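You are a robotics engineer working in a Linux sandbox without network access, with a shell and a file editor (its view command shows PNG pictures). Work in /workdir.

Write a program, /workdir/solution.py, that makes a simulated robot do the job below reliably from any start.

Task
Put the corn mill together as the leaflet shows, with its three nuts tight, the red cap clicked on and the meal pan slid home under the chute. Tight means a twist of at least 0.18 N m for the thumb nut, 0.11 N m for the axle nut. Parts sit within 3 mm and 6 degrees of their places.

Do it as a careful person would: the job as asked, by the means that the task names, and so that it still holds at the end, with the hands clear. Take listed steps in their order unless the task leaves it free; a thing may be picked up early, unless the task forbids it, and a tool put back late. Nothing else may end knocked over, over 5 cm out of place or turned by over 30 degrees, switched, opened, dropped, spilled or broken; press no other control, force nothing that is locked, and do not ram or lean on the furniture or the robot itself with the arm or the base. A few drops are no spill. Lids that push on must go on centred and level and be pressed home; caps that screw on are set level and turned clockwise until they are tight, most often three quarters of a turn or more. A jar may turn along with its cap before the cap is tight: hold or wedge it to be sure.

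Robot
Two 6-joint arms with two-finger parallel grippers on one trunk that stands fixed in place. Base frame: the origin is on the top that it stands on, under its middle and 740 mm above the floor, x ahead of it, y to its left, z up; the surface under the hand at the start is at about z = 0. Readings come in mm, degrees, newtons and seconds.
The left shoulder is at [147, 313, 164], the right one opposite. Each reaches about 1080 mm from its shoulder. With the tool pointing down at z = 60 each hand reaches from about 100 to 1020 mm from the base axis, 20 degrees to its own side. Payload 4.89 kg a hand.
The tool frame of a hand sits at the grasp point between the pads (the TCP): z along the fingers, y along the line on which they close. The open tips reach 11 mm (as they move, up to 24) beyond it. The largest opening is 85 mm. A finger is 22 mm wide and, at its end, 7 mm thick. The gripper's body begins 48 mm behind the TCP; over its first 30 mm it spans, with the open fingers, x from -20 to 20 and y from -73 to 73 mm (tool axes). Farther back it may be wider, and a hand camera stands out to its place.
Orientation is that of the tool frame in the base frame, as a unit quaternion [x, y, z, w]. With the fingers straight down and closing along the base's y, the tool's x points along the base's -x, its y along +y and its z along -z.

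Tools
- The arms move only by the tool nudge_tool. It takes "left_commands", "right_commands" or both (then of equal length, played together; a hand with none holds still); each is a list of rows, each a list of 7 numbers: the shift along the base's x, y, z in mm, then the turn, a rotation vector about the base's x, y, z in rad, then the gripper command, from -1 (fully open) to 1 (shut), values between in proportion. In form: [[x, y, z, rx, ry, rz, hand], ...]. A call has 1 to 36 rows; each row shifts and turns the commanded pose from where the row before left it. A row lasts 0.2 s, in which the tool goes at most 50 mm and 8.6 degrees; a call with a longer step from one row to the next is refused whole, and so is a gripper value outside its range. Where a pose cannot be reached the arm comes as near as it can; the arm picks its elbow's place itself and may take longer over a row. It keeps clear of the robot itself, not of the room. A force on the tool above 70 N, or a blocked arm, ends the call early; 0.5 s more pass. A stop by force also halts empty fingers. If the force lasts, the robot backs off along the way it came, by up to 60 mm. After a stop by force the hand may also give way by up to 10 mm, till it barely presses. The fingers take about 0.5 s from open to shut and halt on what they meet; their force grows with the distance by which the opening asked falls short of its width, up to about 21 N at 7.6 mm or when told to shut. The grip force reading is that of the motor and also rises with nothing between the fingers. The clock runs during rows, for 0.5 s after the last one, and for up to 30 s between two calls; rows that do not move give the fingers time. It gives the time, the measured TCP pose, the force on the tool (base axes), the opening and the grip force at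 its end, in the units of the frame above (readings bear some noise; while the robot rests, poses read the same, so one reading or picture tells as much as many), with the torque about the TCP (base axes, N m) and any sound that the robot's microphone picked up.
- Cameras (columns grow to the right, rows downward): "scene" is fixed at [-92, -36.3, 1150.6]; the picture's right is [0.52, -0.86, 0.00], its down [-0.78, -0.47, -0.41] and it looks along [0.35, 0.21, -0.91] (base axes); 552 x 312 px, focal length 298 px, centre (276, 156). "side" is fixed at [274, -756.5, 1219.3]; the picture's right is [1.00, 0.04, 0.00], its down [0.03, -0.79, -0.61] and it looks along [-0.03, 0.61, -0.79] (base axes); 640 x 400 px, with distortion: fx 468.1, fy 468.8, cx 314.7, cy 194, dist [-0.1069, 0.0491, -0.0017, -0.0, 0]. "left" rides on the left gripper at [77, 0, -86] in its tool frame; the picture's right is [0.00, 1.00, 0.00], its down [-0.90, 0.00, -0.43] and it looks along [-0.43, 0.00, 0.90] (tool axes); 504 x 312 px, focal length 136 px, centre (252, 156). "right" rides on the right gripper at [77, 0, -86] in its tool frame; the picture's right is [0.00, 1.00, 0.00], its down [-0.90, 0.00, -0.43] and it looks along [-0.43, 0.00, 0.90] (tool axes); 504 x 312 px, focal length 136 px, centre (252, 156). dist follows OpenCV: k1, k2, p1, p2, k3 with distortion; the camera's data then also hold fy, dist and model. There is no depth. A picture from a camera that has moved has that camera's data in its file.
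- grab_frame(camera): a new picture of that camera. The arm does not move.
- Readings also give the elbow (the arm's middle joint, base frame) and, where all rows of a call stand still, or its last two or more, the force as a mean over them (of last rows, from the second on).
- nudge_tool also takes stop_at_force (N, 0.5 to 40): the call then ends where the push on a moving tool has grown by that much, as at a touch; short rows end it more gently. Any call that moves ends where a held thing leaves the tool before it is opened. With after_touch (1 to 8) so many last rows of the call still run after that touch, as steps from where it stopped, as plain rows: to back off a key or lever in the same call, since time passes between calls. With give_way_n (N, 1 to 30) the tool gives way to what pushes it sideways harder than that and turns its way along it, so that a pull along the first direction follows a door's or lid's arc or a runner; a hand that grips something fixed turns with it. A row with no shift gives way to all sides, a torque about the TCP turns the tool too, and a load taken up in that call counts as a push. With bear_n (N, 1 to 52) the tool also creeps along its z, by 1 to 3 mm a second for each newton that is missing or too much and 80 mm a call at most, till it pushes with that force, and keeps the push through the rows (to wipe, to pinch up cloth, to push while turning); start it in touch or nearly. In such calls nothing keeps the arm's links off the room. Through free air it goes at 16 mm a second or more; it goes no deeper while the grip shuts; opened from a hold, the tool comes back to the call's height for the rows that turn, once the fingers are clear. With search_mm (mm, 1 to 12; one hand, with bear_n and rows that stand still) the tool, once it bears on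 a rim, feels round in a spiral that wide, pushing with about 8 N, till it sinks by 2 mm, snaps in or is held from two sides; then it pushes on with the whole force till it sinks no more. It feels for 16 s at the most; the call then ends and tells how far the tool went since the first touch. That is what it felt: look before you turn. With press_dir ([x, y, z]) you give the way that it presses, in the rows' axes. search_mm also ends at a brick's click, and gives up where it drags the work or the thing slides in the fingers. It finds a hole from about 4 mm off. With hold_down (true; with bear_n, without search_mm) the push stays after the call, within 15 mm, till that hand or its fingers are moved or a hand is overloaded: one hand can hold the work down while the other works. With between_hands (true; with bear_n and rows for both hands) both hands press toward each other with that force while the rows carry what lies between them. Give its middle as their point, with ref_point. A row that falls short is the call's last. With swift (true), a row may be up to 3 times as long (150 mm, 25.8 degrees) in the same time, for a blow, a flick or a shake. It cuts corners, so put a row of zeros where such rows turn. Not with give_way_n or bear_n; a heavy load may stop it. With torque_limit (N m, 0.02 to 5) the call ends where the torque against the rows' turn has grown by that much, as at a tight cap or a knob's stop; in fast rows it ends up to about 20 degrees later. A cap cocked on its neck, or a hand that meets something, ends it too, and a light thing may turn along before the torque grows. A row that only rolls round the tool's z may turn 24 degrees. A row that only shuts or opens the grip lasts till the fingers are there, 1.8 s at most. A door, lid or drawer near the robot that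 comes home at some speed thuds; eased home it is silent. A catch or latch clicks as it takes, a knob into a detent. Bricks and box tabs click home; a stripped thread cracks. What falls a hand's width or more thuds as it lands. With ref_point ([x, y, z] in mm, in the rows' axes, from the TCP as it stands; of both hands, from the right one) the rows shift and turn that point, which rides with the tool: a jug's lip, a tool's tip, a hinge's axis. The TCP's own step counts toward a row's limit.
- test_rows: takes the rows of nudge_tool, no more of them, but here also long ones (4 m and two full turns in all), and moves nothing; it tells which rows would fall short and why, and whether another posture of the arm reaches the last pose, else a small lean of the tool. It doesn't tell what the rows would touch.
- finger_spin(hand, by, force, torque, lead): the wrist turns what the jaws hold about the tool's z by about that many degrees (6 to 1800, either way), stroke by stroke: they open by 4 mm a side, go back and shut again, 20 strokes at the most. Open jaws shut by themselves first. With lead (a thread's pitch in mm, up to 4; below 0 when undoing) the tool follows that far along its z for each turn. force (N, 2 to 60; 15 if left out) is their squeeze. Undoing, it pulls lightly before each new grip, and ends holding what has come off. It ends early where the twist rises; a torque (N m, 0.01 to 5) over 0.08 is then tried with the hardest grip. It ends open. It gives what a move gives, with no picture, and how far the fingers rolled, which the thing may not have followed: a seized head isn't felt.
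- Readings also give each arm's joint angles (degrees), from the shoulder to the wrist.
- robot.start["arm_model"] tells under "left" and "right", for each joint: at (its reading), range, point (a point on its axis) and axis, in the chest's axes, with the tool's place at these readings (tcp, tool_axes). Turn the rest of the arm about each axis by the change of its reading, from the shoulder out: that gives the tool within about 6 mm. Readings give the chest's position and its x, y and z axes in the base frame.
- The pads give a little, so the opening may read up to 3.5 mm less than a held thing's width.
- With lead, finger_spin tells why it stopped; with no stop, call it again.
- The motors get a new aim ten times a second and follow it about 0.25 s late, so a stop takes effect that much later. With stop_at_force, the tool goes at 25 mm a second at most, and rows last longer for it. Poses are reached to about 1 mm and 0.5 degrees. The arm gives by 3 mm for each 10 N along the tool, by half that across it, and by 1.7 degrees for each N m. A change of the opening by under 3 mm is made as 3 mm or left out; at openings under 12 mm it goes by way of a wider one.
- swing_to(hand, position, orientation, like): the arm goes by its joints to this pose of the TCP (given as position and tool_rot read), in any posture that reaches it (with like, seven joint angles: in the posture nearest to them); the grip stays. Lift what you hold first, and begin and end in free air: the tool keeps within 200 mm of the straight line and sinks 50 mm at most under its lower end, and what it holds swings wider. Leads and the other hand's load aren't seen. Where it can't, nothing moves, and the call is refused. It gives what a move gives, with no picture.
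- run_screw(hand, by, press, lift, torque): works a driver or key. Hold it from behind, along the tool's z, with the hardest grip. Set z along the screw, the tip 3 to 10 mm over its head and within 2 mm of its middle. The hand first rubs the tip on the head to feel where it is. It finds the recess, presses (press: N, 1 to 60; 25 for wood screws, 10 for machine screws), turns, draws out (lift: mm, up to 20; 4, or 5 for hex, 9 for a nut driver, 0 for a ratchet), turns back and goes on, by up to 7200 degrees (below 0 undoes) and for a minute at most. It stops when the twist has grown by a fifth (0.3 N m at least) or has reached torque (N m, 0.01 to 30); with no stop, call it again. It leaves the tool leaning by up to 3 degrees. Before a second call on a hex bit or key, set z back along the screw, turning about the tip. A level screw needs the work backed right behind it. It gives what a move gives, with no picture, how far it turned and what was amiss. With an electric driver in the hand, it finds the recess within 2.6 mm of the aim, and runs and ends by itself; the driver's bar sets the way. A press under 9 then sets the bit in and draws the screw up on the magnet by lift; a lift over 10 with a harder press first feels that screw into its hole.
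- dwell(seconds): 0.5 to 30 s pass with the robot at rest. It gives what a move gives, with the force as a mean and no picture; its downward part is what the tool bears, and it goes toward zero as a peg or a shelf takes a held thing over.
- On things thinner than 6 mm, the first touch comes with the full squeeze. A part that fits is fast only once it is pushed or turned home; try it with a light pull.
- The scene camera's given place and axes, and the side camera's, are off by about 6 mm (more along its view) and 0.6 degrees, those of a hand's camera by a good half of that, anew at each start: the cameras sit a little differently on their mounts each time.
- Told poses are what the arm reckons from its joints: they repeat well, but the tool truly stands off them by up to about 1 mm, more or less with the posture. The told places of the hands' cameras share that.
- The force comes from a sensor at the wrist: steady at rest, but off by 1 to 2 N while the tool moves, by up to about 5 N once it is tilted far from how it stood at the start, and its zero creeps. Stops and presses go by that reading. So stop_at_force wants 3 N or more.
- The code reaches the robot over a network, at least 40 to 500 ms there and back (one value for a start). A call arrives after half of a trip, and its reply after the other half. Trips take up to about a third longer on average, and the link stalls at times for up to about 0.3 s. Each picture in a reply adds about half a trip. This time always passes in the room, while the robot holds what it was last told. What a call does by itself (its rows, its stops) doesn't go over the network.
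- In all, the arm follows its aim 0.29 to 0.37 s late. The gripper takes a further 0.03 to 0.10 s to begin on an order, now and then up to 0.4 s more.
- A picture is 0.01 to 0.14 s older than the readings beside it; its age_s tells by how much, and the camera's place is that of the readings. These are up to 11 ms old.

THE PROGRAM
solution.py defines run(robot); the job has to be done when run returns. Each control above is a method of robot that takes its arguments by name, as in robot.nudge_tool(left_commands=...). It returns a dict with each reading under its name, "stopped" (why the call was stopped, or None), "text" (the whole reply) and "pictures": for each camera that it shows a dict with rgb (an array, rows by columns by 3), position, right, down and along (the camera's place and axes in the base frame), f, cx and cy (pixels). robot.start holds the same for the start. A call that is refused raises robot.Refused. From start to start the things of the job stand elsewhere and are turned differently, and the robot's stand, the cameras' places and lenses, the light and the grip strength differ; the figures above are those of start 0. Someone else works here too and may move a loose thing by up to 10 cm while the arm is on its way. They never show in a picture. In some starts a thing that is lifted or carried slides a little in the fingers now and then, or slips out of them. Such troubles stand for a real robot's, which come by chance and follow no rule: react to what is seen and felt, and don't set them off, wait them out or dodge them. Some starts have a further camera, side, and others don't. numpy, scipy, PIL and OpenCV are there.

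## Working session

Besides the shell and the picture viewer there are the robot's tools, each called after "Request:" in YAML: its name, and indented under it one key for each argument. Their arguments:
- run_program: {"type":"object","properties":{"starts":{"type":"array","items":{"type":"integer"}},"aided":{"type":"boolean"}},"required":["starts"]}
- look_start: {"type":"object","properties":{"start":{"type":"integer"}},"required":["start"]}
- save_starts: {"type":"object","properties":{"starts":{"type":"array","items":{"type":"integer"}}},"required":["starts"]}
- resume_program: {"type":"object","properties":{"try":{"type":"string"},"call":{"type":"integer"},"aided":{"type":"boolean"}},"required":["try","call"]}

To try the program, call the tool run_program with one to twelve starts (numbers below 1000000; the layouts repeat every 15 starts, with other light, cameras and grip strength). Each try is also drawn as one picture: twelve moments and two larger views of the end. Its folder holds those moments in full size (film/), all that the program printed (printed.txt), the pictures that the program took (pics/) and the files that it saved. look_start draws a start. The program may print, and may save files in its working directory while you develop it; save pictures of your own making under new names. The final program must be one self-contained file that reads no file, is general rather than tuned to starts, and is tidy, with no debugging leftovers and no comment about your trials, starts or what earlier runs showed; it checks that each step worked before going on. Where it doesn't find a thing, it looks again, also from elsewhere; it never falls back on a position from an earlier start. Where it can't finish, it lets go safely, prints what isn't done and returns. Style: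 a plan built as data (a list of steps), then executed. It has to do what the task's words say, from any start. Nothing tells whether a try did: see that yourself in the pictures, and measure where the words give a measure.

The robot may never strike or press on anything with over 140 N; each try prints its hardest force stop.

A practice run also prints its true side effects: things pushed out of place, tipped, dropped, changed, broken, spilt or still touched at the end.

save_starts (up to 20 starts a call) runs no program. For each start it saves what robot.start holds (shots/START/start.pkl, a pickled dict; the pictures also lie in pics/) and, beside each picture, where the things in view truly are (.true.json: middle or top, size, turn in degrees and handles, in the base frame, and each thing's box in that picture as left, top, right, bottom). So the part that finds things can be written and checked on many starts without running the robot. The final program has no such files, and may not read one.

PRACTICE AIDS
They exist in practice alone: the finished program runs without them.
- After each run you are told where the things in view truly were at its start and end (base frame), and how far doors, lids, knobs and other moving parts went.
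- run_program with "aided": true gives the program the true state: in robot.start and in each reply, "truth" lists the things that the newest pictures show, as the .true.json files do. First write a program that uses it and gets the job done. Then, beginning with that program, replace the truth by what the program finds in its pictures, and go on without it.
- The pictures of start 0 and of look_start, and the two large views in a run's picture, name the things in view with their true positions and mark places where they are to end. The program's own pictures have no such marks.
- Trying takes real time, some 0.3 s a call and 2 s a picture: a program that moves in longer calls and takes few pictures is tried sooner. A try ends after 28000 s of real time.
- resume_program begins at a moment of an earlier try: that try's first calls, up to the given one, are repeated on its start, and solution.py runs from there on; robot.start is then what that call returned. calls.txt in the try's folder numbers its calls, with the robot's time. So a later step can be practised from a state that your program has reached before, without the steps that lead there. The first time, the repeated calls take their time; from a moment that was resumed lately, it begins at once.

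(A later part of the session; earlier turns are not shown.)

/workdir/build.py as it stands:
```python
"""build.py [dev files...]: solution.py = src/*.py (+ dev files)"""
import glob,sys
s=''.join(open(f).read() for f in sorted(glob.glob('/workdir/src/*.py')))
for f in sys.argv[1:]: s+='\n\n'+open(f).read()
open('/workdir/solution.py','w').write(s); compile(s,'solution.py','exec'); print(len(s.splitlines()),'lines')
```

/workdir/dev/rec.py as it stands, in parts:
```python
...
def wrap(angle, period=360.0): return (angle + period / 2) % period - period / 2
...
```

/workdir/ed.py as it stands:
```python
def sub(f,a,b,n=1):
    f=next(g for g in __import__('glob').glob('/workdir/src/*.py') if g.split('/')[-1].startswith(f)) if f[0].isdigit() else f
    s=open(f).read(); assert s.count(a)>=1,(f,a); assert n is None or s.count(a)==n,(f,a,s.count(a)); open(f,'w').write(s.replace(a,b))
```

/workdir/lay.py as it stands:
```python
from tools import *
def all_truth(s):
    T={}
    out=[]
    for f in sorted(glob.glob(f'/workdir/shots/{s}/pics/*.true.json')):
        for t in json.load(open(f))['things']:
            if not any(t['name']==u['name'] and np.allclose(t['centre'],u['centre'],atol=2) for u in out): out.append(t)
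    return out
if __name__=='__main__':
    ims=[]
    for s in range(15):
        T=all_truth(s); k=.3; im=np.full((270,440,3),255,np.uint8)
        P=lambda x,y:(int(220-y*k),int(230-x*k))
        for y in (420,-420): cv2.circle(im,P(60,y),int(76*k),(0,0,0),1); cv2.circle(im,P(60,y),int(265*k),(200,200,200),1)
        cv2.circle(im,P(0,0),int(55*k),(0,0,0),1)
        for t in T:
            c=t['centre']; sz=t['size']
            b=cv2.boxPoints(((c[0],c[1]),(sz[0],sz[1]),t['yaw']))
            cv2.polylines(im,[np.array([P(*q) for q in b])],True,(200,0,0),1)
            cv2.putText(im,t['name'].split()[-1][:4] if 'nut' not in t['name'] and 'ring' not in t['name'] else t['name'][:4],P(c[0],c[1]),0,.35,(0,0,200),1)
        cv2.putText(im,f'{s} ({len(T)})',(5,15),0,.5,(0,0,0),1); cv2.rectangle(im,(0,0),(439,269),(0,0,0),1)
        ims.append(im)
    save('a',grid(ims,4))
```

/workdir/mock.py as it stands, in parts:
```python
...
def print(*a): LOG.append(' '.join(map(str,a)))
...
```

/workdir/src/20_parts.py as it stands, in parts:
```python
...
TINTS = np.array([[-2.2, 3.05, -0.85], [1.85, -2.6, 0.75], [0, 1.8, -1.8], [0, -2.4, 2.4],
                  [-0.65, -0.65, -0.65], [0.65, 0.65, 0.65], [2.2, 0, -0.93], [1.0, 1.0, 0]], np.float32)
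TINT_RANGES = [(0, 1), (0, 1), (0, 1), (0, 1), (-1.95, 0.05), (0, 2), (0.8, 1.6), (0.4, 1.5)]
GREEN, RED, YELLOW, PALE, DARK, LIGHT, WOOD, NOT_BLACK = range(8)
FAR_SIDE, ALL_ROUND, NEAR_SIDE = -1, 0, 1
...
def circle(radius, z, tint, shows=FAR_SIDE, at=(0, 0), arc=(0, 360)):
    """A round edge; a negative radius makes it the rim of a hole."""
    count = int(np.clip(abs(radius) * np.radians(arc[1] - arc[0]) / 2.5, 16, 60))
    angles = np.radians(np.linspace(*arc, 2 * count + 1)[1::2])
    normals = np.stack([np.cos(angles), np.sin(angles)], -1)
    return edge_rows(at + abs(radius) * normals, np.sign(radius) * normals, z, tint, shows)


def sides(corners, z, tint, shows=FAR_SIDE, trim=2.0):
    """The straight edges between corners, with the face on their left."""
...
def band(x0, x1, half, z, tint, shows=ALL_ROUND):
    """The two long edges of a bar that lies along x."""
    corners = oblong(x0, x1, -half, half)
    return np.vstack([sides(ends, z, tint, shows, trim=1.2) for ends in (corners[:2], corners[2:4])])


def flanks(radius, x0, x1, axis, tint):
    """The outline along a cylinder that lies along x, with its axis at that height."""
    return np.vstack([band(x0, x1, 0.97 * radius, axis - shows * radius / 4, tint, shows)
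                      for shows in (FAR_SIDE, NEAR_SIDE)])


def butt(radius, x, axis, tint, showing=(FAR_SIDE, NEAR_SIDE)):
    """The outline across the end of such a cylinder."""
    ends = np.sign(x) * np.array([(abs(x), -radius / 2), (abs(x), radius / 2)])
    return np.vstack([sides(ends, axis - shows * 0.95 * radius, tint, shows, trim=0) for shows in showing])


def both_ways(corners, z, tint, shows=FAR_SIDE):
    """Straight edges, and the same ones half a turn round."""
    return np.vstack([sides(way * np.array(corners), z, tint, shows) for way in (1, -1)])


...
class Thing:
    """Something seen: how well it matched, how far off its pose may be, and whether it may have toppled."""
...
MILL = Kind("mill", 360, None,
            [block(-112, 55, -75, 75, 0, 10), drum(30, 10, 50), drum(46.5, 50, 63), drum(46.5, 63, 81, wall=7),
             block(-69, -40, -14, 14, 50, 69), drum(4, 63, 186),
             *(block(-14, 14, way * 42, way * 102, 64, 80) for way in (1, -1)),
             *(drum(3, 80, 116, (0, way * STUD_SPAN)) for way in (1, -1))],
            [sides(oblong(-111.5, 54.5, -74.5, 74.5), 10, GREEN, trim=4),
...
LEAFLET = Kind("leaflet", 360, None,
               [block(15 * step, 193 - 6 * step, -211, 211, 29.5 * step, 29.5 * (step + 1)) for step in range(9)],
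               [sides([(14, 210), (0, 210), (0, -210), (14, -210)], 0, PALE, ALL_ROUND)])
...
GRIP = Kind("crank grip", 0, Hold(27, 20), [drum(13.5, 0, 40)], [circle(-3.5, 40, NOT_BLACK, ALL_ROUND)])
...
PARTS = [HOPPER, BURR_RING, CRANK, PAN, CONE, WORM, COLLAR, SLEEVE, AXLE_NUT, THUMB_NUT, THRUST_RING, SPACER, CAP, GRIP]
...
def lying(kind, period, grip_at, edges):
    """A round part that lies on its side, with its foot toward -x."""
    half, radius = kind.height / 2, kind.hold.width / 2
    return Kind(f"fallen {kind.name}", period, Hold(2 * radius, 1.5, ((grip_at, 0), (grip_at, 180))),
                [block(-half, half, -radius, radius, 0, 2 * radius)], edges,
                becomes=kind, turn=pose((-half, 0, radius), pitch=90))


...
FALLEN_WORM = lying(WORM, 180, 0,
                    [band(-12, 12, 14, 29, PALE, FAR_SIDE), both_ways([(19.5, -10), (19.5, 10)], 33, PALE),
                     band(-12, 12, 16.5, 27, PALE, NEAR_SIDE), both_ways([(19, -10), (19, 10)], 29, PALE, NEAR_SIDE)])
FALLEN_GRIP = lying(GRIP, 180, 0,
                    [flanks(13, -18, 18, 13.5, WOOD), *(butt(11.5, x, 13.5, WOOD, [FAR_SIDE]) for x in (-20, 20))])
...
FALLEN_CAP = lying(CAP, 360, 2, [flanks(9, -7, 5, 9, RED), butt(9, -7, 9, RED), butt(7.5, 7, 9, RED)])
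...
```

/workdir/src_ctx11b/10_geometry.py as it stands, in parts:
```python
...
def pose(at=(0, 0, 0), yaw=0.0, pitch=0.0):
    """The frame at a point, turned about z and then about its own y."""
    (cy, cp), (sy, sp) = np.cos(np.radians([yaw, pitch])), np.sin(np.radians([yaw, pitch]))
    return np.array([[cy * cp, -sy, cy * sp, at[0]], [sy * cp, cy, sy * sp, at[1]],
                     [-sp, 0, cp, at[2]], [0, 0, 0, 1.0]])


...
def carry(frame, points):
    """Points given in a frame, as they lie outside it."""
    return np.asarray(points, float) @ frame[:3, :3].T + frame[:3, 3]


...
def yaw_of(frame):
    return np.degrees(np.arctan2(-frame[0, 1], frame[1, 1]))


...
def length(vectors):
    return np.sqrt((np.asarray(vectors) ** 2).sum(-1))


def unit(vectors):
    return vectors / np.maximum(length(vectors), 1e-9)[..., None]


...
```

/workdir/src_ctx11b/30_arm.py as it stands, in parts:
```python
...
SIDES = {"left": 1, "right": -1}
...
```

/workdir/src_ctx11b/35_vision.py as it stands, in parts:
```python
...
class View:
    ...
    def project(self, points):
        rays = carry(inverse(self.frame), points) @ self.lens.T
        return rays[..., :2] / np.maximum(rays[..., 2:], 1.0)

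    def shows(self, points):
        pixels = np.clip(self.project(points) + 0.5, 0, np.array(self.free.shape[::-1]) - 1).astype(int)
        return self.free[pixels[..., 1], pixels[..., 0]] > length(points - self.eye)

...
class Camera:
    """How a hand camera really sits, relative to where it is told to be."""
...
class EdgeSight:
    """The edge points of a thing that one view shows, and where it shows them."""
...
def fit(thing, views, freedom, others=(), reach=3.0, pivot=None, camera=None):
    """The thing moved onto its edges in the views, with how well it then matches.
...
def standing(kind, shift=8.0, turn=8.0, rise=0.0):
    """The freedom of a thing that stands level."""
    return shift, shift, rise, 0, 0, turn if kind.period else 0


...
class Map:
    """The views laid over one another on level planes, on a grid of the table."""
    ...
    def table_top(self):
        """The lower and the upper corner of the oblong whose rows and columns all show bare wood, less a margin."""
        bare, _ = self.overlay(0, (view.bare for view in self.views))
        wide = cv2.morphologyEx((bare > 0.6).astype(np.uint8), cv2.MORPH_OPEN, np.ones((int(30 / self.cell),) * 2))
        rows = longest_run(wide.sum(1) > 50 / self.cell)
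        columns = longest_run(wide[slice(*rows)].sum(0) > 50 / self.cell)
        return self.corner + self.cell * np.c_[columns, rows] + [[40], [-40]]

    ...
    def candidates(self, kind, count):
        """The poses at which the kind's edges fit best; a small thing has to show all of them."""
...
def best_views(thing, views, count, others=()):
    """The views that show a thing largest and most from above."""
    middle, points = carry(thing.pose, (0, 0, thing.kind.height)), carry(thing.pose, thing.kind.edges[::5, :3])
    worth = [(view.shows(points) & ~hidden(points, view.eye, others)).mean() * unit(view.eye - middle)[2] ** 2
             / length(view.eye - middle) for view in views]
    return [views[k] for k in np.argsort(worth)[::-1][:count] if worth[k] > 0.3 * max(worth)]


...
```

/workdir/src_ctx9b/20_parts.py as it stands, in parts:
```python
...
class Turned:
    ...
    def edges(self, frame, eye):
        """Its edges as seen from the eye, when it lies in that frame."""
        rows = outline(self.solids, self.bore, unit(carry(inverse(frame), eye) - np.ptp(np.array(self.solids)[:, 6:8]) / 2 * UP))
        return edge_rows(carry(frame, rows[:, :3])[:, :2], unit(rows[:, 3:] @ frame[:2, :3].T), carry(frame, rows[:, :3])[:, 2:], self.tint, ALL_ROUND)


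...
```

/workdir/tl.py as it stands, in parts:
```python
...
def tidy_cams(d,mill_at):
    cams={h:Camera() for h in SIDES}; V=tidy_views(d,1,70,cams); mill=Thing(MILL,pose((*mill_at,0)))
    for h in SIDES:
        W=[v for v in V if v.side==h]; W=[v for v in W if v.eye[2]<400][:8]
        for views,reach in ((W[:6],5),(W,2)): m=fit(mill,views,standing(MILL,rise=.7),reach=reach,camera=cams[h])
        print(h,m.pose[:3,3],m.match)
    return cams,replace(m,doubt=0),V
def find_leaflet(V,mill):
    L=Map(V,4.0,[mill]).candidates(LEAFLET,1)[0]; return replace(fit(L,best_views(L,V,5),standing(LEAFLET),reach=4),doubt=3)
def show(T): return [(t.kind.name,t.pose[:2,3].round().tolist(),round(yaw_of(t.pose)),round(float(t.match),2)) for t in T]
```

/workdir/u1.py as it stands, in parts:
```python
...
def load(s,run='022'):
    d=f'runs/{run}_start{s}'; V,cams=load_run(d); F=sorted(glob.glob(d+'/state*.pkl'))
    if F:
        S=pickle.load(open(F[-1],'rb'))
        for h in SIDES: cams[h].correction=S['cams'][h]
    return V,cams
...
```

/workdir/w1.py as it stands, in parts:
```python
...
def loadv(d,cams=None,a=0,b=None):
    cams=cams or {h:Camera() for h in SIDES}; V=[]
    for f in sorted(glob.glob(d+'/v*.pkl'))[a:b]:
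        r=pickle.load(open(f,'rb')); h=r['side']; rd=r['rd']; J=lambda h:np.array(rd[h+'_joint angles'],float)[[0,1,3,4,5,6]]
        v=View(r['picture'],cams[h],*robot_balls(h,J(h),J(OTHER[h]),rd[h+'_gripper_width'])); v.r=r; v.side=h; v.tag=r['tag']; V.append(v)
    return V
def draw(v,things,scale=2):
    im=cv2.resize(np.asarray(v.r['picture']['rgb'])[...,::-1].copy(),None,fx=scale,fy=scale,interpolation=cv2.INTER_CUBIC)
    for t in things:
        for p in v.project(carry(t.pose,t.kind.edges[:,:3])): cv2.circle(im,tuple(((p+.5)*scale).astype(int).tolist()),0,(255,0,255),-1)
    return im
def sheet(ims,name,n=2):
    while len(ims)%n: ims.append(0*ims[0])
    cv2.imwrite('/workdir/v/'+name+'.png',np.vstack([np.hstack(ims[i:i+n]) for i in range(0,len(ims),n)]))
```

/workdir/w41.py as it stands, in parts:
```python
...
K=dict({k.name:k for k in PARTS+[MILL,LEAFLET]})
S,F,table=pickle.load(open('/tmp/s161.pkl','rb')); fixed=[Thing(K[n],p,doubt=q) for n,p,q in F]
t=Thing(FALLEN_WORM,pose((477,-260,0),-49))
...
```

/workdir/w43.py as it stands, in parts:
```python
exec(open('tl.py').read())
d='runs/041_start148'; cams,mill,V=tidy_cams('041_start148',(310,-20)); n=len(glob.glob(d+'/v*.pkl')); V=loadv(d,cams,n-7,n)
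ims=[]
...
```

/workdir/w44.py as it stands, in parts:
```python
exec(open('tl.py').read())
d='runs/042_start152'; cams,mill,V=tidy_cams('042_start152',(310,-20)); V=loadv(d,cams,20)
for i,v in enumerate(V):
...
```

```bash
cd /workdir && cat > w45.py <<'E'
exec(open('tl.py').read())
V=pickle.load(open('/tmp/v152.pkl','rb'))
def crop(v,T,at,s=4,h=160):
    c=v.project(np.array(at)); im=draw(v,[],s); x,y=((c+.5)*s).astype(int); im=cv2.copyMakeBorder(im,h,h,h,h,0)
    for t in T:
        for p in v.project(carry(t.pose,EdgeSight(v,t).edges[:,:3])): cv2.circle(im,tuple(((p+.5)*s+h).astype(int).tolist()),1,(255,0,255),-1)
    return im[y:y+2*h,x:x+2*h].copy()
ims=[]
t=Thing(FALLEN_GRIP,pose((410,-240,0),180))
for i in (26,27):
    f=fit(t,[V[i]],standing(t.kind)); print(i,show([f])); ims.append(crop(V[i],[f],[411,-241,14]))
t=Thing(FALLEN_GRIP,pose((370,-282,0),185))
for i in (22,23,24):
    f=fit(t,[V[i]],standing(t.kind)); print(i,show([f])); ims.append(crop(V[i],[f],[370,-283,14]))
t=Thing(FALLEN_CAP,pose((371,-260,0),45))
for i in (32,33):
    f=fit(t,[V[i]],standing(t.kind)); print(i,show([f])); ims.append(crop(V[i],[f],[371,-260,9]))
t=Thing(FALLEN_CAP,pose((371,-260,126),45));ims.append(crop(V[34],[t],[371,-260,135]))
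t=Thing(FALLEN_WORM,pose((430,120,0),0))
for i in (17,18):
    f=fit(t,[V[i]],standing(t.kind)); print(i,show([f])); ims.append(crop(V[i],[f],[432,115,17]))
ims.append(cv2.resize(draw(V[18],[],1),(320,320))); ims.append(cv2.resize(draw(V[27],[],1),(320,320)))
sheet(ims,'w45',4)
E
python w45.py
```

```text
26 [('fallen crank grip', [411.0, -240.0], 180, 0.37)]
27 [('fallen crank grip', [411.0, -240.0], 178, 0.23)]
22 [('fallen crank grip', [369.0, -281.0], 180, 0.22)]
23 [('fallen crank grip', [370.0, -281.0], -180, 0.42)]
24 [('fallen crank grip', [370.0, -282.0], -179, 0.38)]
32 [('fallen grip cap', [370.0, -258.0], 45, 0.74)]
33 [('fallen grip cap', [371.0, -260.0], 45, 0.64)]
17 [('fallen feed worm', [430.0, 120.0], 4, 0.46)]
18 [('fallen feed worm', [430.0, 118.0], 6, 0.55)]
```

View /workdir/v/w45.png

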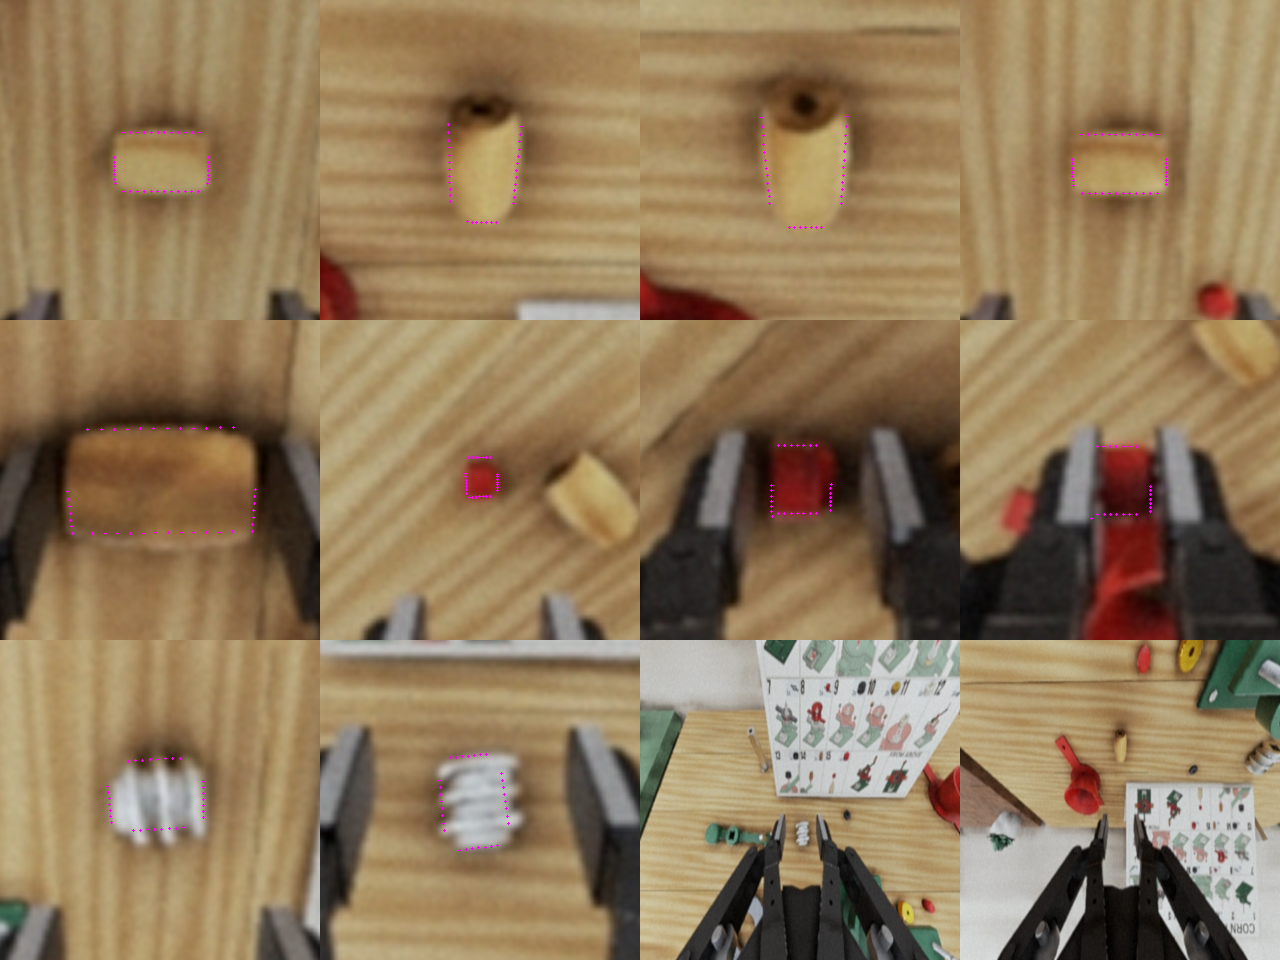

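```bash
cd /workdir && cat > w46.py <<'E'
exec(open('tl.py').read())
top=lambda x,h,z,s: both_ways([(x,-h),(x,h)],z,WOOD,s)
Es=dict(old=[FALLEN_GRIP.edges],
   a=[flanks(13,-18,18,13.5,WOOD),top(20,8,24.4,ALL_ROUND)],
   b=[flanks(13,-12,12,13.5,WOOD),top(20,8,24.4,ALL_ROUND)],
   c=[band(-12,12,12.5,18,WOOD),top(20,8,24.4,ALL_ROUND)],
   d=[band(-12,12,12.5,17,WOOD,FAR_SIDE),band(-12,12,13,17,WOOD,NEAR_SIDE),top(19.5,8,24.4,ALL_ROUND)])
KK={n:lying(GRIP,180,0,E) for n,E in Es.items()}
R={n:[] for n in KK}; F={n:[] for n in KK}; rng=np.random.default_rng(0)
def views():
    for v in pickle.load(open('/tmp/v152.pkl','rb')): yield v
    for d in sorted(glob.glob('runs/0[23]*')):
        if not glob.glob(d+'/cams.pkl') or not glob.glob(d+'/v000.pkl'): continue
        if 'DROP crank grip' not in open(d+'/log.txt').read(): continue
        c=pickle.load(open(d+'/cams.pkl','rb'))
        cams={h:Camera(c[h]) for h in SIDES} if isinstance(c,dict) else {h:Camera(c[0][h]) for h in SIDES}
        for f in sorted(glob.glob(d+'/v*.pkl')):
            r=pickle.load(open(f,'rb'))
            if [t for t in r['truth'] if t['name']=='crank grip' and 80<t['tilt']<100 and t['centre'][2]<22]:
                i=int(f[-7:-4]); yield loadv(d,cams,i,i+1)[0]
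for v in views():
        T=[t for t in v.r['truth'] if t['name']=='crank grip' and 80<t['tilt']<100 and t['centre'][2]<22]
        if not T: continue
        t=T[0]; P=np.array(t['centre'])
        if length(v.eye-P)>330 or not v.shows(P[None])[0]: continue
        off=rng.normal(0,1,2); off=unit(off)*60; y0=rng.uniform(0,180)
        for n,k in KK.items():
            G=fit(Thing(k,pose((P[0]+1,P[1]-1,0),t['yaw']+90)),[v],standing(k),reach=3)
            R[n].append((G.match,length(G.pose[:2,3]-P[:2]),abs(wrap(yaw_of(G.pose)-t['yaw']-90,180))))
            F[n].append(fit(Thing(k,pose((*(P[:2]+off),0),y0)),[v],standing(k),reach=3).match)
for n in R:
    A=np.array(R[n]); print(n,len(A),'match',np.percentile(A[:,0],[5,10,25,50,75]),'<.3',(A[:,0]<.3).mean().round(2),'err',np.percentile(A[:,1],[50,90]),np.percentile(A[:,2],[50,90]),'false',np.percentile(F[n],[50,90,100]))
E
python w46.py
```

```text
old 443 match [0.12 0.17 0.27 0.44 0.61] <.3 0.29 err [1.09 2.32] [2.59 8.5 ] false [0.   0.07 0.39]
a 443 match [0.13 0.21 0.31 0.45 0.61] <.3 0.23 err [1.11 2.06] [2.57 8.22] false [0.   0.07 0.31]
b 443 match [0.17 0.23 0.33 0.48 0.62] <.3 0.19 err [1.05 2.16] [2.4  8.21] false [0.   0.07 0.26]
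c 443 match [0.12 0.17 0.28 0.42 0.56] <.3 0.28 err [1.25 2.68] [2.38 6.98] false [0.   0.07 0.26]
d 443 match [0.1  0.17 0.26 0.38 0.5 ] <.3 0.34 err [1.27 2.64] [2.42 6.66] false [0.   0.07 0.26]
```

```bash
cd /workdir && python - <<'E'
s=open('w46.py').read()
a=s.index('Es=dict'); b=s.index('KK=')
s=s[:a]+"Es={g:[flanks(13,-12,12,13.5,WOOD),top(20,8,24.4,ALL_ROUND)] for g in (1,1.5,2,3)}\nW0=TINTS[WOOD].copy()\n"+s[b:]
s=s.replace("            G=fit(","            TINTS[WOOD]=W0*n\n            G=fit(")
s=s.replace("np.percentile(F[n],[50,90,100])","np.percentile(F[n],[50,90,98,100])")
open('w47.py','w').write(s)
E
python w47.py
```

```text
1 443 match [0.17 0.23 0.33 0.48 0.62] <.3 0.19 err [1.05 2.16] [2.4  8.21] false [0.   0.07 0.19 0.26]
1.5 443 match [0.23 0.33 0.45 0.6  0.72] <.3 0.09 err [1.05 1.98] [2.43 8.42] false [0.01 0.12 0.23 0.29]
2 443 match [0.27 0.37 0.51 0.65 0.76] <.3 0.07 err [1.06 1.95] [2.39 8.25] false [0.02 0.14 0.26 0.29]
3 443 match [0.32 0.4  0.56 0.7  0.79] <.3 0.04 err [1.07 1.95] [2.48 7.96] false [0.04 0.19 0.26 0.36]
```

```bash
cd /workdir && cat > w48.py <<'E'
exec(open('tl.py').read())
K=dict({k.name:k for k in PARTS+[MILL,LEAFLET]})
S,F,table=pickle.load(open('/tmp/s161.pkl','rb')); fixed=[Thing(K[n],p,doubt=q) for n,p,q in F]
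k=lying(GRIP,180,0,[flanks(13,-12,12,13.5,WOOD),both_ways([(20,-8),(20,8)],24.4,WOOD,ALL_ROUND)]); W0=TINTS[WOOD].copy()
sets=[([v for v in S if 217<=v.k<=238],fixed,table)]
for d,at in (('042_start152',(310,-20)),('042_start150',(260,130)),('041_start148',(310,-20)),('039_start157',(310,-120))):
    cams,mill,V=tidy_cams(d,at); V=[v for v in loadv('runs/'+d,cams,0,32) if v.tag=='cal']; sets.append((V,[mill,find_leaflet(V,mill)],Map(V,4.0,[mill]).table_top()))
for V,fixed,table in sets:
  for g in (1,1.5,2):
    TINTS[WOOD]=W0*g; TINT_RANGES[WOOD]=(0.8*g,1.6*g)
    M=Map(V,2.0,fixed,table); C=M.candidates(k,7)
    G=[fit(replace(c,pose=c.pose@pose(yaw=y)),best_views(c,V,4,fixed),standing(k),fixed,reach=2) for c in C for y in (0,90)]
    H=[fit(c,best_views(c,V,4,fixed),standing(GRIP),fixed,reach=2) for c in M.candidates(GRIP,7)]
    print(g,[s[1:] for s in show(sorted(G,key=lambda g:-g.match)[:4])],show([max(H,key=lambda g:g.match)]),flush=True)
E
python w48.py | grep -v "^left\|^right"
```

```text
1 [([453.0, 16.0], 99, 0.29), ([494.0, -443.0], 127, 0.26), ([291.0, -472.0], 128, 0.25), ([452.0, 18.0], -169, 0.22)] [('crank grip', [78.0, -83.0], 0, 0.66)]
1.5 [([494.0, -443.0], 126, 0.41), ([453.0, 16.0], 98, 0.32), ([486.0, -403.0], 12, 0.29), ([291.0, -472.0], 128, 0.27)] [('crank grip', [78.0, -83.0], 0, 0.66)]
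2 [([494.0, -443.0], 126, 0.47), ([486.0, -403.0], 12, 0.39), ([453.0, 16.0], 99, 0.35), ([410.0, -337.0], 124, 0.29)] [('crank grip', [78.0, -83.0], 0, 0.66)]
1 [([121.0, -264.0], 98, 0.24), ([313.0, -144.0], 31, 0.22), ([80.0, 94.0], 128, 0.21), ([78.0, 91.0], -143, 0.2)] [('crank grip', [203.0, -194.0], 0, 0.55)]
1.5 [([532.0, -384.0], 177, 0.27), ([456.0, -371.0], 20, 0.26), ([425.0, -380.0], 19, 0.26), ([121.0, -263.0], 98, 0.25)] [('crank grip', [203.0, -194.0], 0, 0.55)]
2 [([532.0, -384.0], 176, 0.38), ([425.0, -380.0], 20, 0.31), ([456.0, -371.0], 18, 0.27), ([78.0, 91.0], -144, 0.25)] [('crank grip', [203.0, -194.0], 0, 0.55)]
1 [([170.0, -258.0], 111, 0.39), ([404.0, 211.0], 84, 0.32), ([264.0, 294.0], 80, 0.3), ([170.0, -255.0], -158, 0.29)] [('crank grip', [77.0, -216.0], 0, 0.54)]
1.5 [([170.0, -258.0], 111, 0.4), ([415.0, -158.0], 14, 0.32), ([405.0, 211.0], 83, 0.32), ([264.0, 294.0], 80, 0.31)] [('crank grip', [77.0, -216.0], 0, 0.54)]
2 [([170.0, -258.0], 112, 0.39), ([415.0, -158.0], 14, 0.36), ([405.0, 211.0], 83, 0.33), ([264.0, 294.0], 81, 0.32)] [('crank grip', [77.0, -216.0], 0, 0.54)]
1 [([408.0, -61.0], 131, 0.33), ([455.0, 28.0], 48, 0.28), ([160.0, 7.0], 135, 0.27), ([418.0, -472.0], 79, 0.21)] [('crank grip', [184.0, -310.0], 0, 0.63)]
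1.5 [([408.0, -61.0], 132, 0.32), ([418.0, -472.0], 79, 0.31), ([458.0, -326.0], 71, 0.29), ([455.0, 28.0], 49, 0.29)] [('crank grip', [184.0, -310.0], 0, 0.63)]
2 [([418.0, -472.0], 79, 0.36), ([458.0, -325.0], 71, 0.33), ([408.0, -61.0], 131, 0.33), ([454.0, 28.0], 49, 0.3)] [('crank grip', [184.0, -310.0], 0, 0.63)]
1 [([314.0, 15.0], 91, 0.33), ([169.0, -402.0], 56, 0.32), ([171.0, -400.0], 144, 0.26), ([177.0, -325.0], 102, 0.22)] [('crank grip', [443.0, -24.0], 0, 0.5)]
1.5 [([169.0, -402.0], 57, 0.34), ([314.0, 15.0], 91, 0.33), ([170.0, -400.0], 145, 0.27), ([177.0, -325.0], 101, 0.23)] [('crank grip', [443.0, -24.0], 0, 0.5)]
2 [([169.0, -402.0], 57, 0.35), ([314.0, 15.0], 91, 0.33), ([462.0, -396.0], 150, 0.29), ([170.0, -400.0], 144, 0.27)] [('crank grip', [443.0, -24.0], 0, 0.5)]
```

```bash
cd /workdir && python - <<'E'
from ed import sub
sub('20','[2.2, 0, -0.93]','[3.3, 0, -1.4]')
sub('20','(0.8, 1.6)','(1.2, 2.4)')
sub('20','''FALLEN_GRIP = lying(GRIP, 180, 0,
                    [flanks(13, -18, 18, 13.5, WOOD), *(butt(11.5, x, 13.5, WOOD, [FAR_SIDE]) for x in (-20, 20))])
''','''FALLEN_GRIP = lying(GRIP, 180, 0,
                    [flanks(13, -12, 12, 13.5, WOOD), both_ways([(20, -8), (20, 8)], 24.4, WOOD, ALL_ROUND)])
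''')
sub('20','def butt(radius, x, axis, tint, showing=(FAR_SIDE, NEAR_SIDE)):','def butt(radius, x, axis, tint):')
sub('20','for shows in showing])','for shows in (FAR_SIDE, NEAR_SIDE)])')
E
awk 'length>120{print FILENAME": "FNR}' src/*; grep -n "def butt" -A4 src/20*; cat mk2.sh; sed -n 1,200p mock.py
```

```text
src/20_parts.py: 65
62:def butt(radius, x, axis, tint):
63-    """The outline across the end of such a cylinder."""
64-    ends = np.sign(x) * np.array([(abs(x), -radius / 2), (abs(x), radius / 2)])
65-    return np.vstack([sides(ends, axis - shows * 0.95 * radius, tint, shows, trim=0) for shows in (FAR_SIDE, NEAR_SIDE)])
66-
export OMP_NUM_THREADS=1 OPENBLAS_NUM_THREADS=1
(timeout 570 python mock.py "range(0,15,2)" $1 > m0.txt 2>&1 & timeout 570 python mock.py "range(1,15,2)" $1 > m1.txt 2>&1; wait); cat m0.txt m1.txt | sort -n | cut -c1-${2:-420}
"""kinematic mock: planning and paths only.  python mock.py layouts [seed]"""
import glob,pickle,sys,time,json
exec(''.join(open(f).read() for f in sorted(glob.glob('/workdir/src/*.py'))))
from lay import all_truth
np.set_printoptions(suppress=True,precision=1,linewidth=160)
KINDS={k.name:k for k in PARTS}
def true_pose(t):
    P=pose((*t['centre'][:2],0),t['yaw'])
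    return {'meal pan':P@pose(yaw=90),'mill crank':P@pose((-16.5,0,0))}.get(t['name'],P)
class Fake:
    class Refused(Exception): pass
    def __init__(s,start):
        s.start={k:v for k,v in start.items() if k!='pictures'}; s.rd=dict(s.start); s.t=0; s.width=None; s.cmd={}
        for h in SIDES:
            P=pose(s.rd[h+'_position']); P[:3,:3]=Rotation.from_quat(s.rd[h+'_tool_rot']).as_matrix(); s.cmd[h]=P
    def bad(s,h,P,w):
        oj=np.array(s.rd[OTHER[h]+'_joint angles'])[[0,1,3,4,5,6]]
        if P[2,3]>260 or length(P[:2,3]-[60,420*np.sign(P[1,3])])>330: return not np.isfinite(joints_for(h,P)).all()
        sp=Space(h,[],oj); j=joints_for(h,P); return not np.isfinite(j).all() or sp.clearance(j,w)[0]<STRICT*np.sin(yaw_of(P)/20+LAY)*(P[2,3]>0)-(0 if STRICT else 4)
    def test_rows(s,**k):
        h='left' if 'left_commands' in k else 'right'; rows=np.array(k[h+'_commands']); P=s.cmd[h]; assert len(rows)<=36
        if length(rows[:,:3]).sum()>4000 or length(rows[:,3:6]).sum()>4*np.pi: raise s.Refused('long')
        for r in rows:
            P=P.copy(); P[:3,3]+=r[:3]; P[:3,:3]=Rotation.from_rotvec(r[3:6]).as_matrix()@P[:3,:3]
            if P[2,3]>60 and s.bad(h,P,s.rd[h+'_gripper_width']): LOG.append('short'); return dict(text='would fall short')
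        return dict(text='ok')
    def nudge_tool(s,**k):
        h='left' if 'left_commands' in k else 'right'; rows=np.array(k[h+'_commands']); P=s.cmd[h]; stopped=None
        assert len(rows)<=36
        if 'stop_at_force' in k and abs(rows[:,0].sum())>30 and abs(rows[:,2].sum())<3: rows=rows[:-3]; stopped='force'
        for r in rows:
            a=np.degrees(length(r[3:6])); roll=abs(unit(r[3:6])@P[:3,2])>.995
            if length(r[:3])>50 or a>(24 if roll else 8.6): raise s.Refused(f'row {r}')
            P=P.copy(); P[:3,3]+=r[:3]; P[:3,:3]=Rotation.from_rotvec(r[3:6]).as_matrix()@P[:3,:3]
            j=joints_for(h,P)[0]
            if not np.isfinite(j).all(): LOG.append(f'UNREACHABLE {h} {P[:3,3]}'); raise s.Refused('unreachable')
        s.cmd[h]=P; s.t+=.2*len(rows)+.8; w=(1-rows[-1,6])/2*85
        s.rd.update({h+'_position':P[:3,3].tolist(),h+'_tool_rot':Rotation.from_matrix(P[:3,:3]).as_quat().tolist(),h+'_joint angles':[j[0],j[1],0,*j[2:]],h+'_gripper_width':w if w>1 else s.width,'stopped':stopped})
        return dict(s.rd)
MILLS=pickle.load(open('/workdir/mills.pkl','rb'))
def prepare(self):
    m,l=MILLS[LAY]; m=pose((*(m[:2,3]/10).round()*10,0)); self.mill=Thing(MILL,m,doubt=0); self.leaflet=Thing(LEAFLET,l,doubt=3); self.mill_for={h:m for h in SIDES}; self.table=IN_REACH
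    self.loose=[Thing(KINDS[t['name']],true_pose(t)) for t in all_truth(LAY) if t['name'] in KINDS]
    G['have']=[t.kind for t in self.loose]
    for k in PARTS:
        for _ in range(k.count-G['have'].count(k)): 
            t=Thing(k,pose((300,0,0))); self.table_points=[u.pose[:2,3] for u in self.things]; t.pose=free_spots(self,t)[0]; self.loose.append(t)
    self.table_points=[t.pose[:2,3] for t in self.things]; G['cell']=self
    for side in SIDES: self.make_way(side); self.look_over(side,SURVEY)
Cell.prepare=prepare; Cell.look=lambda self,side:None
def review(self,side,view,target):
    self.robot.width=target.kind.hold.width
    if RNG is not None and RNG.random()<PM and not getattr(target,'moved',0):
        target.moved=1; hull=cv2.convexHull(np.array(self.table_points,np.float32))
        for _ in range(50):
            a=RNG.uniform(0,6.28); P=shifted(target.pose,RNG.uniform(50,100)*np.array([np.cos(a),np.sin(a),0]))@pose(yaw=RNG.uniform(-25,25))
            g=carry(P,target.kind.balls[:,:3])
            if cv2.pointPolygonTest(hull,tuple(P[:2,3]),True)>-40 and depth_off(FEET,g).min()>20 and all(depth_off(o.kind.solids,carry(inverse(o.pose),g)).min()>18 for o in self.others(target)): target.pose=P; return False
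    return True
Cell.review=review
def fit(thing,*a,**k): return replace(thing,match=.9)
def tell_apart(*a): pass
def pin_offset(*a): return np.zeros(3)
def sink(arm,z,edges):
    low=G['step'].lowest; arm.move(at_height(arm.aim,max(z,low)+arm.aim[2,3]-foot_of(arm)),4.5); return z<low
def tighten(arm,step,slack): return .3
_f=Arm.follow
def follow(self,poses,**o):
    r=_f(self,poses,**o)
    if 'torque_limit' in o:
        G['n']=G.get('n',0)+1
        if G['n']%7==0: return 'torque'
    if 'torque_limit' in o:
        room=G['cell'].space(self.side).room_at(np.array(poses),self.width+8).min()
        if room<-3: LOG.append(f'stroke room {room:.0f} {G["step"].kind.name} {self.side}')
    return r
Arm.follow=follow
_co=carry_out
def carry_out(cell,step): G['step']=step; return _co(cell,step)
_stage=stage
def stage(cell,thing,*a):
    r=_stage(cell,thing,*a); LOG.append(f'stage {thing.kind.name} {r}'); return r
def cap_mock(cell,side,step):
    seat=slip_on(cell,side,step); cell.robot.width=27; over=centre_crank(cell,side,step.seat[2]); cell.arms[side].align(over); withdraw(cell,side); return seat
for s in PLAN:
    if s.kind is CAP: s.skill=cap_mock
_p=print
def print(*a): LOG.append(' '.join(map(str,a)))
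G={}; PM=.35; STRICT=float(__import__("os").environ.get("STRICT",0))
if __name__=='__main__':
    for LAY in eval(sys.argv[1]):
      for seed in (eval(sys.argv[2]) if len(sys.argv)>2 else [None]):
        RNG=None if seed is None else np.random.default_rng(seed*100+LAY); LOG=[]; G.clear(); t0=time.process_time()
        R=Fake(pickle.load(open(f'/workdir/shots/{LAY}/start.pkl','rb'))); run(R)
        _p(LAY,seed,len(G['have']),'sim %.0f cpu %.0f'%(R.t,time.process_time()-t0),[l for l in LOG if 'been moved' not in l],flush=True)
```

```bash
cd /workdir && python - <<'E'
from ed import sub
sub('20','''    return np.vstack([sides(ends, axis - shows * 0.95 * radius, tint, shows, trim=0) for shows in (FAR_SIDE, NEAR_SIDE)])
''','''    return np.vstack([sides(ends, axis - shows * 0.95 * radius, tint, shows, trim=0)
                      for shows in (FAR_SIDE, NEAR_SIDE)])
''')
import pickle,glob
for f in sorted(glob.glob('runs/042_start150/v*.pkl'))[30:]:
    r=pickle.load(open(f,'rb')); print(f[-8:],r['rd']['clock'],r['tag'],r['side'],r['rd'][r['side']+'_position'],[(t['centre'],t['yaw']) for t in r['truth'] if t['name']=='feed worm'])
E
bash mk2.sh
```

```text
v030.pkl 184.9 pick fallen feed worm right [349.5, 279.9, 150.3] [([351.0, 282.0, 143.0], -134.0)]
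v031.pkl 195.8 pick fallen feed worm left [194.2, 700.2, 380.5] [([394.0, 325.0, 18.0], -135.0)]
v032.pkl 233.8 pick fallen feed worm right [382.4, 328.3, 149.4] [([394.0, 325.0, 18.0], -135.0)]
v033.pkl 238.4 pick fallen feed worm right [386.0, 327.4, 26.7] [([394.0, 325.0, 18.0], -135.0)]
v034.pkl 242.9 pick fallen feed worm right [386.1, 327.2, 148.9] [([392.0, 322.0, 140.0], -135.0)]
v035.pkl 258.1 pick fallen feed worm left [478.0, 357.6, 380.8] [([269.0, -80.0, 19.0], -164.0)]
v036.pkl 278.6 pick crank grip left [65.3, -217.0, 150.5] [([269.0, -80.0, 19.0], -164.0)]
v037.pkl 282.6 pick crank grip left [66.1, -214.2, 34.1] [([269.0, -80.0, 19.0], -164.0)]
v038.pkl 286.3 pick crank grip left [65.6, -214.4, 150.7] [([269.0, -80.0, 19.0], -164.0)]
v039.pkl 309.2 pick grip cap left [270.3, -93.4, 101.4] [([206.0, -55.0, 19.0], -164.0)]
v040.pkl 347.2 pick thumb nut left [156.4, -254.7, 149.1] [([206.0, -55.0, 19.0], -164.0)]
0 None 15 sim 797 cpu 48 ['stage cone burr True', 'stage burr ring True', 'stage axle nut True', 'stage grip cap True']
1 None 16 sim 738 cpu 39 ['stage feed worm True', 'stage spacing collar True', 'stage axle nut True']
2 None 16 sim 742 cpu 41 ['stage square drive sleeve True', 'stage cone burr True', 'stage thumb nut True']
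3 None 16 sim 680 cpu 24 ['stage meal pan True']
4 None 16 sim 710 cpu 26 ['stage burr ring True', 'stage thumb nut True']
5 None 16 sim 644 cpu 24 []
6 None 16 sim 723 cpu 37 ['stage meal pan True', 'stage thumb nut True']
7 None 16 sim 728 cpu 38 ['stage stud spacer True', 'stage thumb nut True', 'stage grip cap True']
8 None 16 sim 662 cpu 20 []
9 None 16 sim 726 cpu 35 ['stage cone burr True', 'stage stud spacer True', 'stage grip cap True']
10 None 16 sim 673 cpu 28 ['stage stud spacer True']
11 None 16 sim 672 cpu 28 ['stage thumb nut True']
12 None 16 sim 725 cpu 40 ['stage meal pan True', 'stage crank grip True']
13 None 16 sim 662 cpu 23 []
14 None 16 sim 642 cpu 21 []
```

```bash
cd /workdir && sed -n 112,130p runs/042_start150/calls.txt; ls runs/042_start150/film; python - <<'E'
import pickle,cv2,numpy as np
I=[cv2.resize(np.asarray(pickle.load(open(f'runs/042_start150/v0{k}.pkl','rb'))['picture']['rgb'])[...,::-1],None,fx=1.3,fy=1.3) for k in (36,38,39,40)]
cv2.imwrite('v/w49.png',np.vstack([np.hstack(I[:2]),np.hstack(I[2:])]))
E
```

```text
112 280.5 s nudge_tool
113 282.6 s nudge_tool
114 282.8 s grab_frame
115 284.2 s nudge_tool
116 286.3 s nudge_tool
117 286.5 s grab_frame
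118 289.7 s nudge_tool
119 293.2 s nudge_tool
120 294.9 s nudge_tool
121 296.7 s nudge_tool
122 298.7 s nudge_tool
123 300.0 s nudge_tool
124 302.2 s nudge_tool
125 304.2 s nudge_tool
126 304.5 s test_rows
127 309.2 s nudge_tool
128 309.4 s grab_frame
129 311.7 s nudge_tool
130 333.1 s nudge_tool
00_0s.png
01_27s.png
02_40s.png
03_57s.png
04_77s.png
05_98s.png
06_140s.png
07_166s.png
08_208s.png
09_249s.png
10_283s.png
11_348s.png
```

View /workdir/runs/042_start150/film.png

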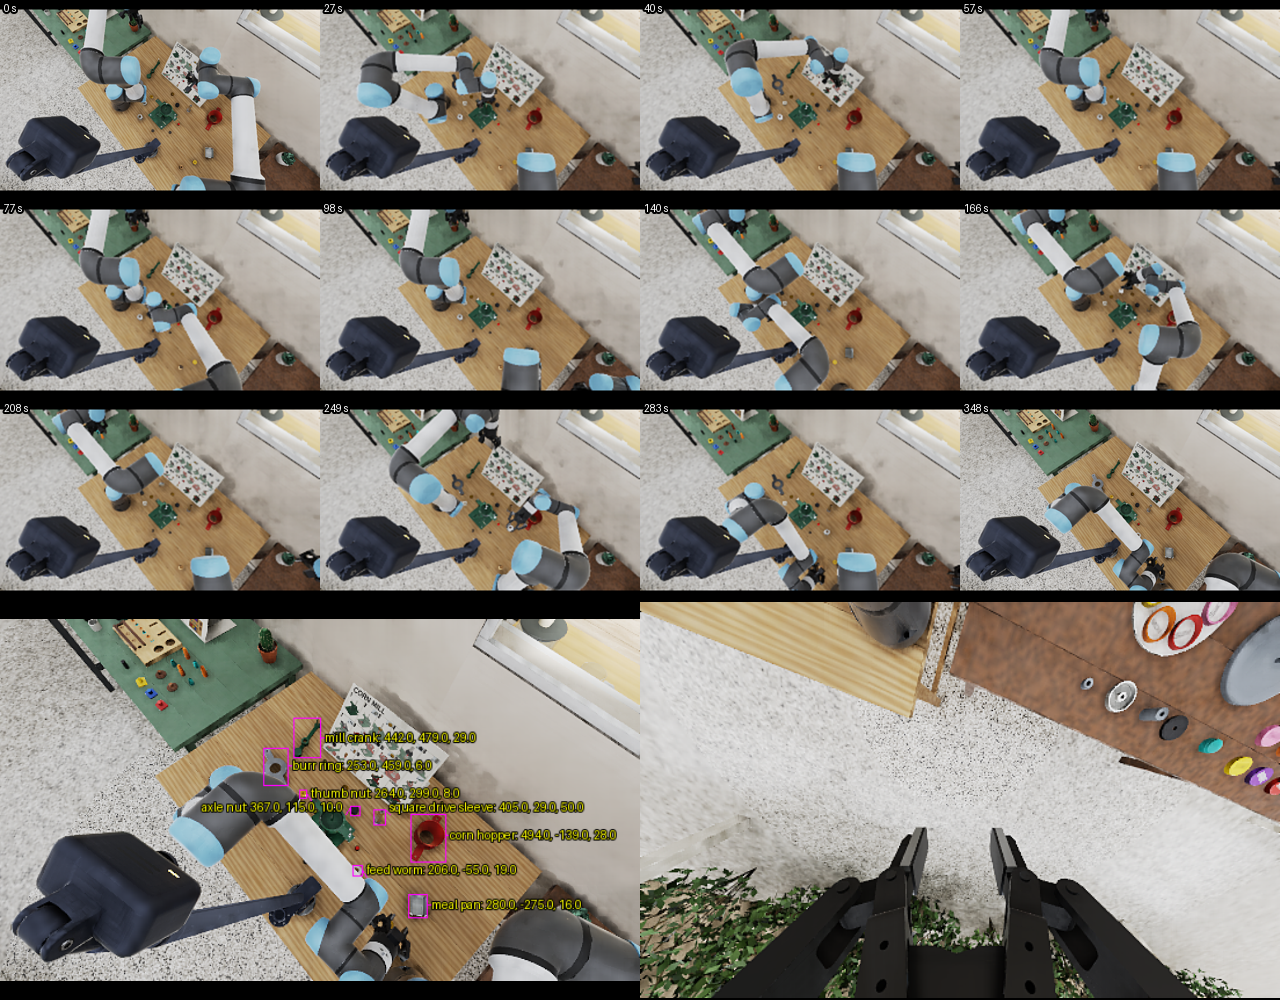

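```bash
cd /workdir && python lint.py; python build.py && rm -rf src_ctx12a && cp -r src src_ctx12a
```

```text
dups []
unused ['run']
unused methods []
unused attrs set()
undefined step top
undefined kind top
undefined y top
2077 lines
```

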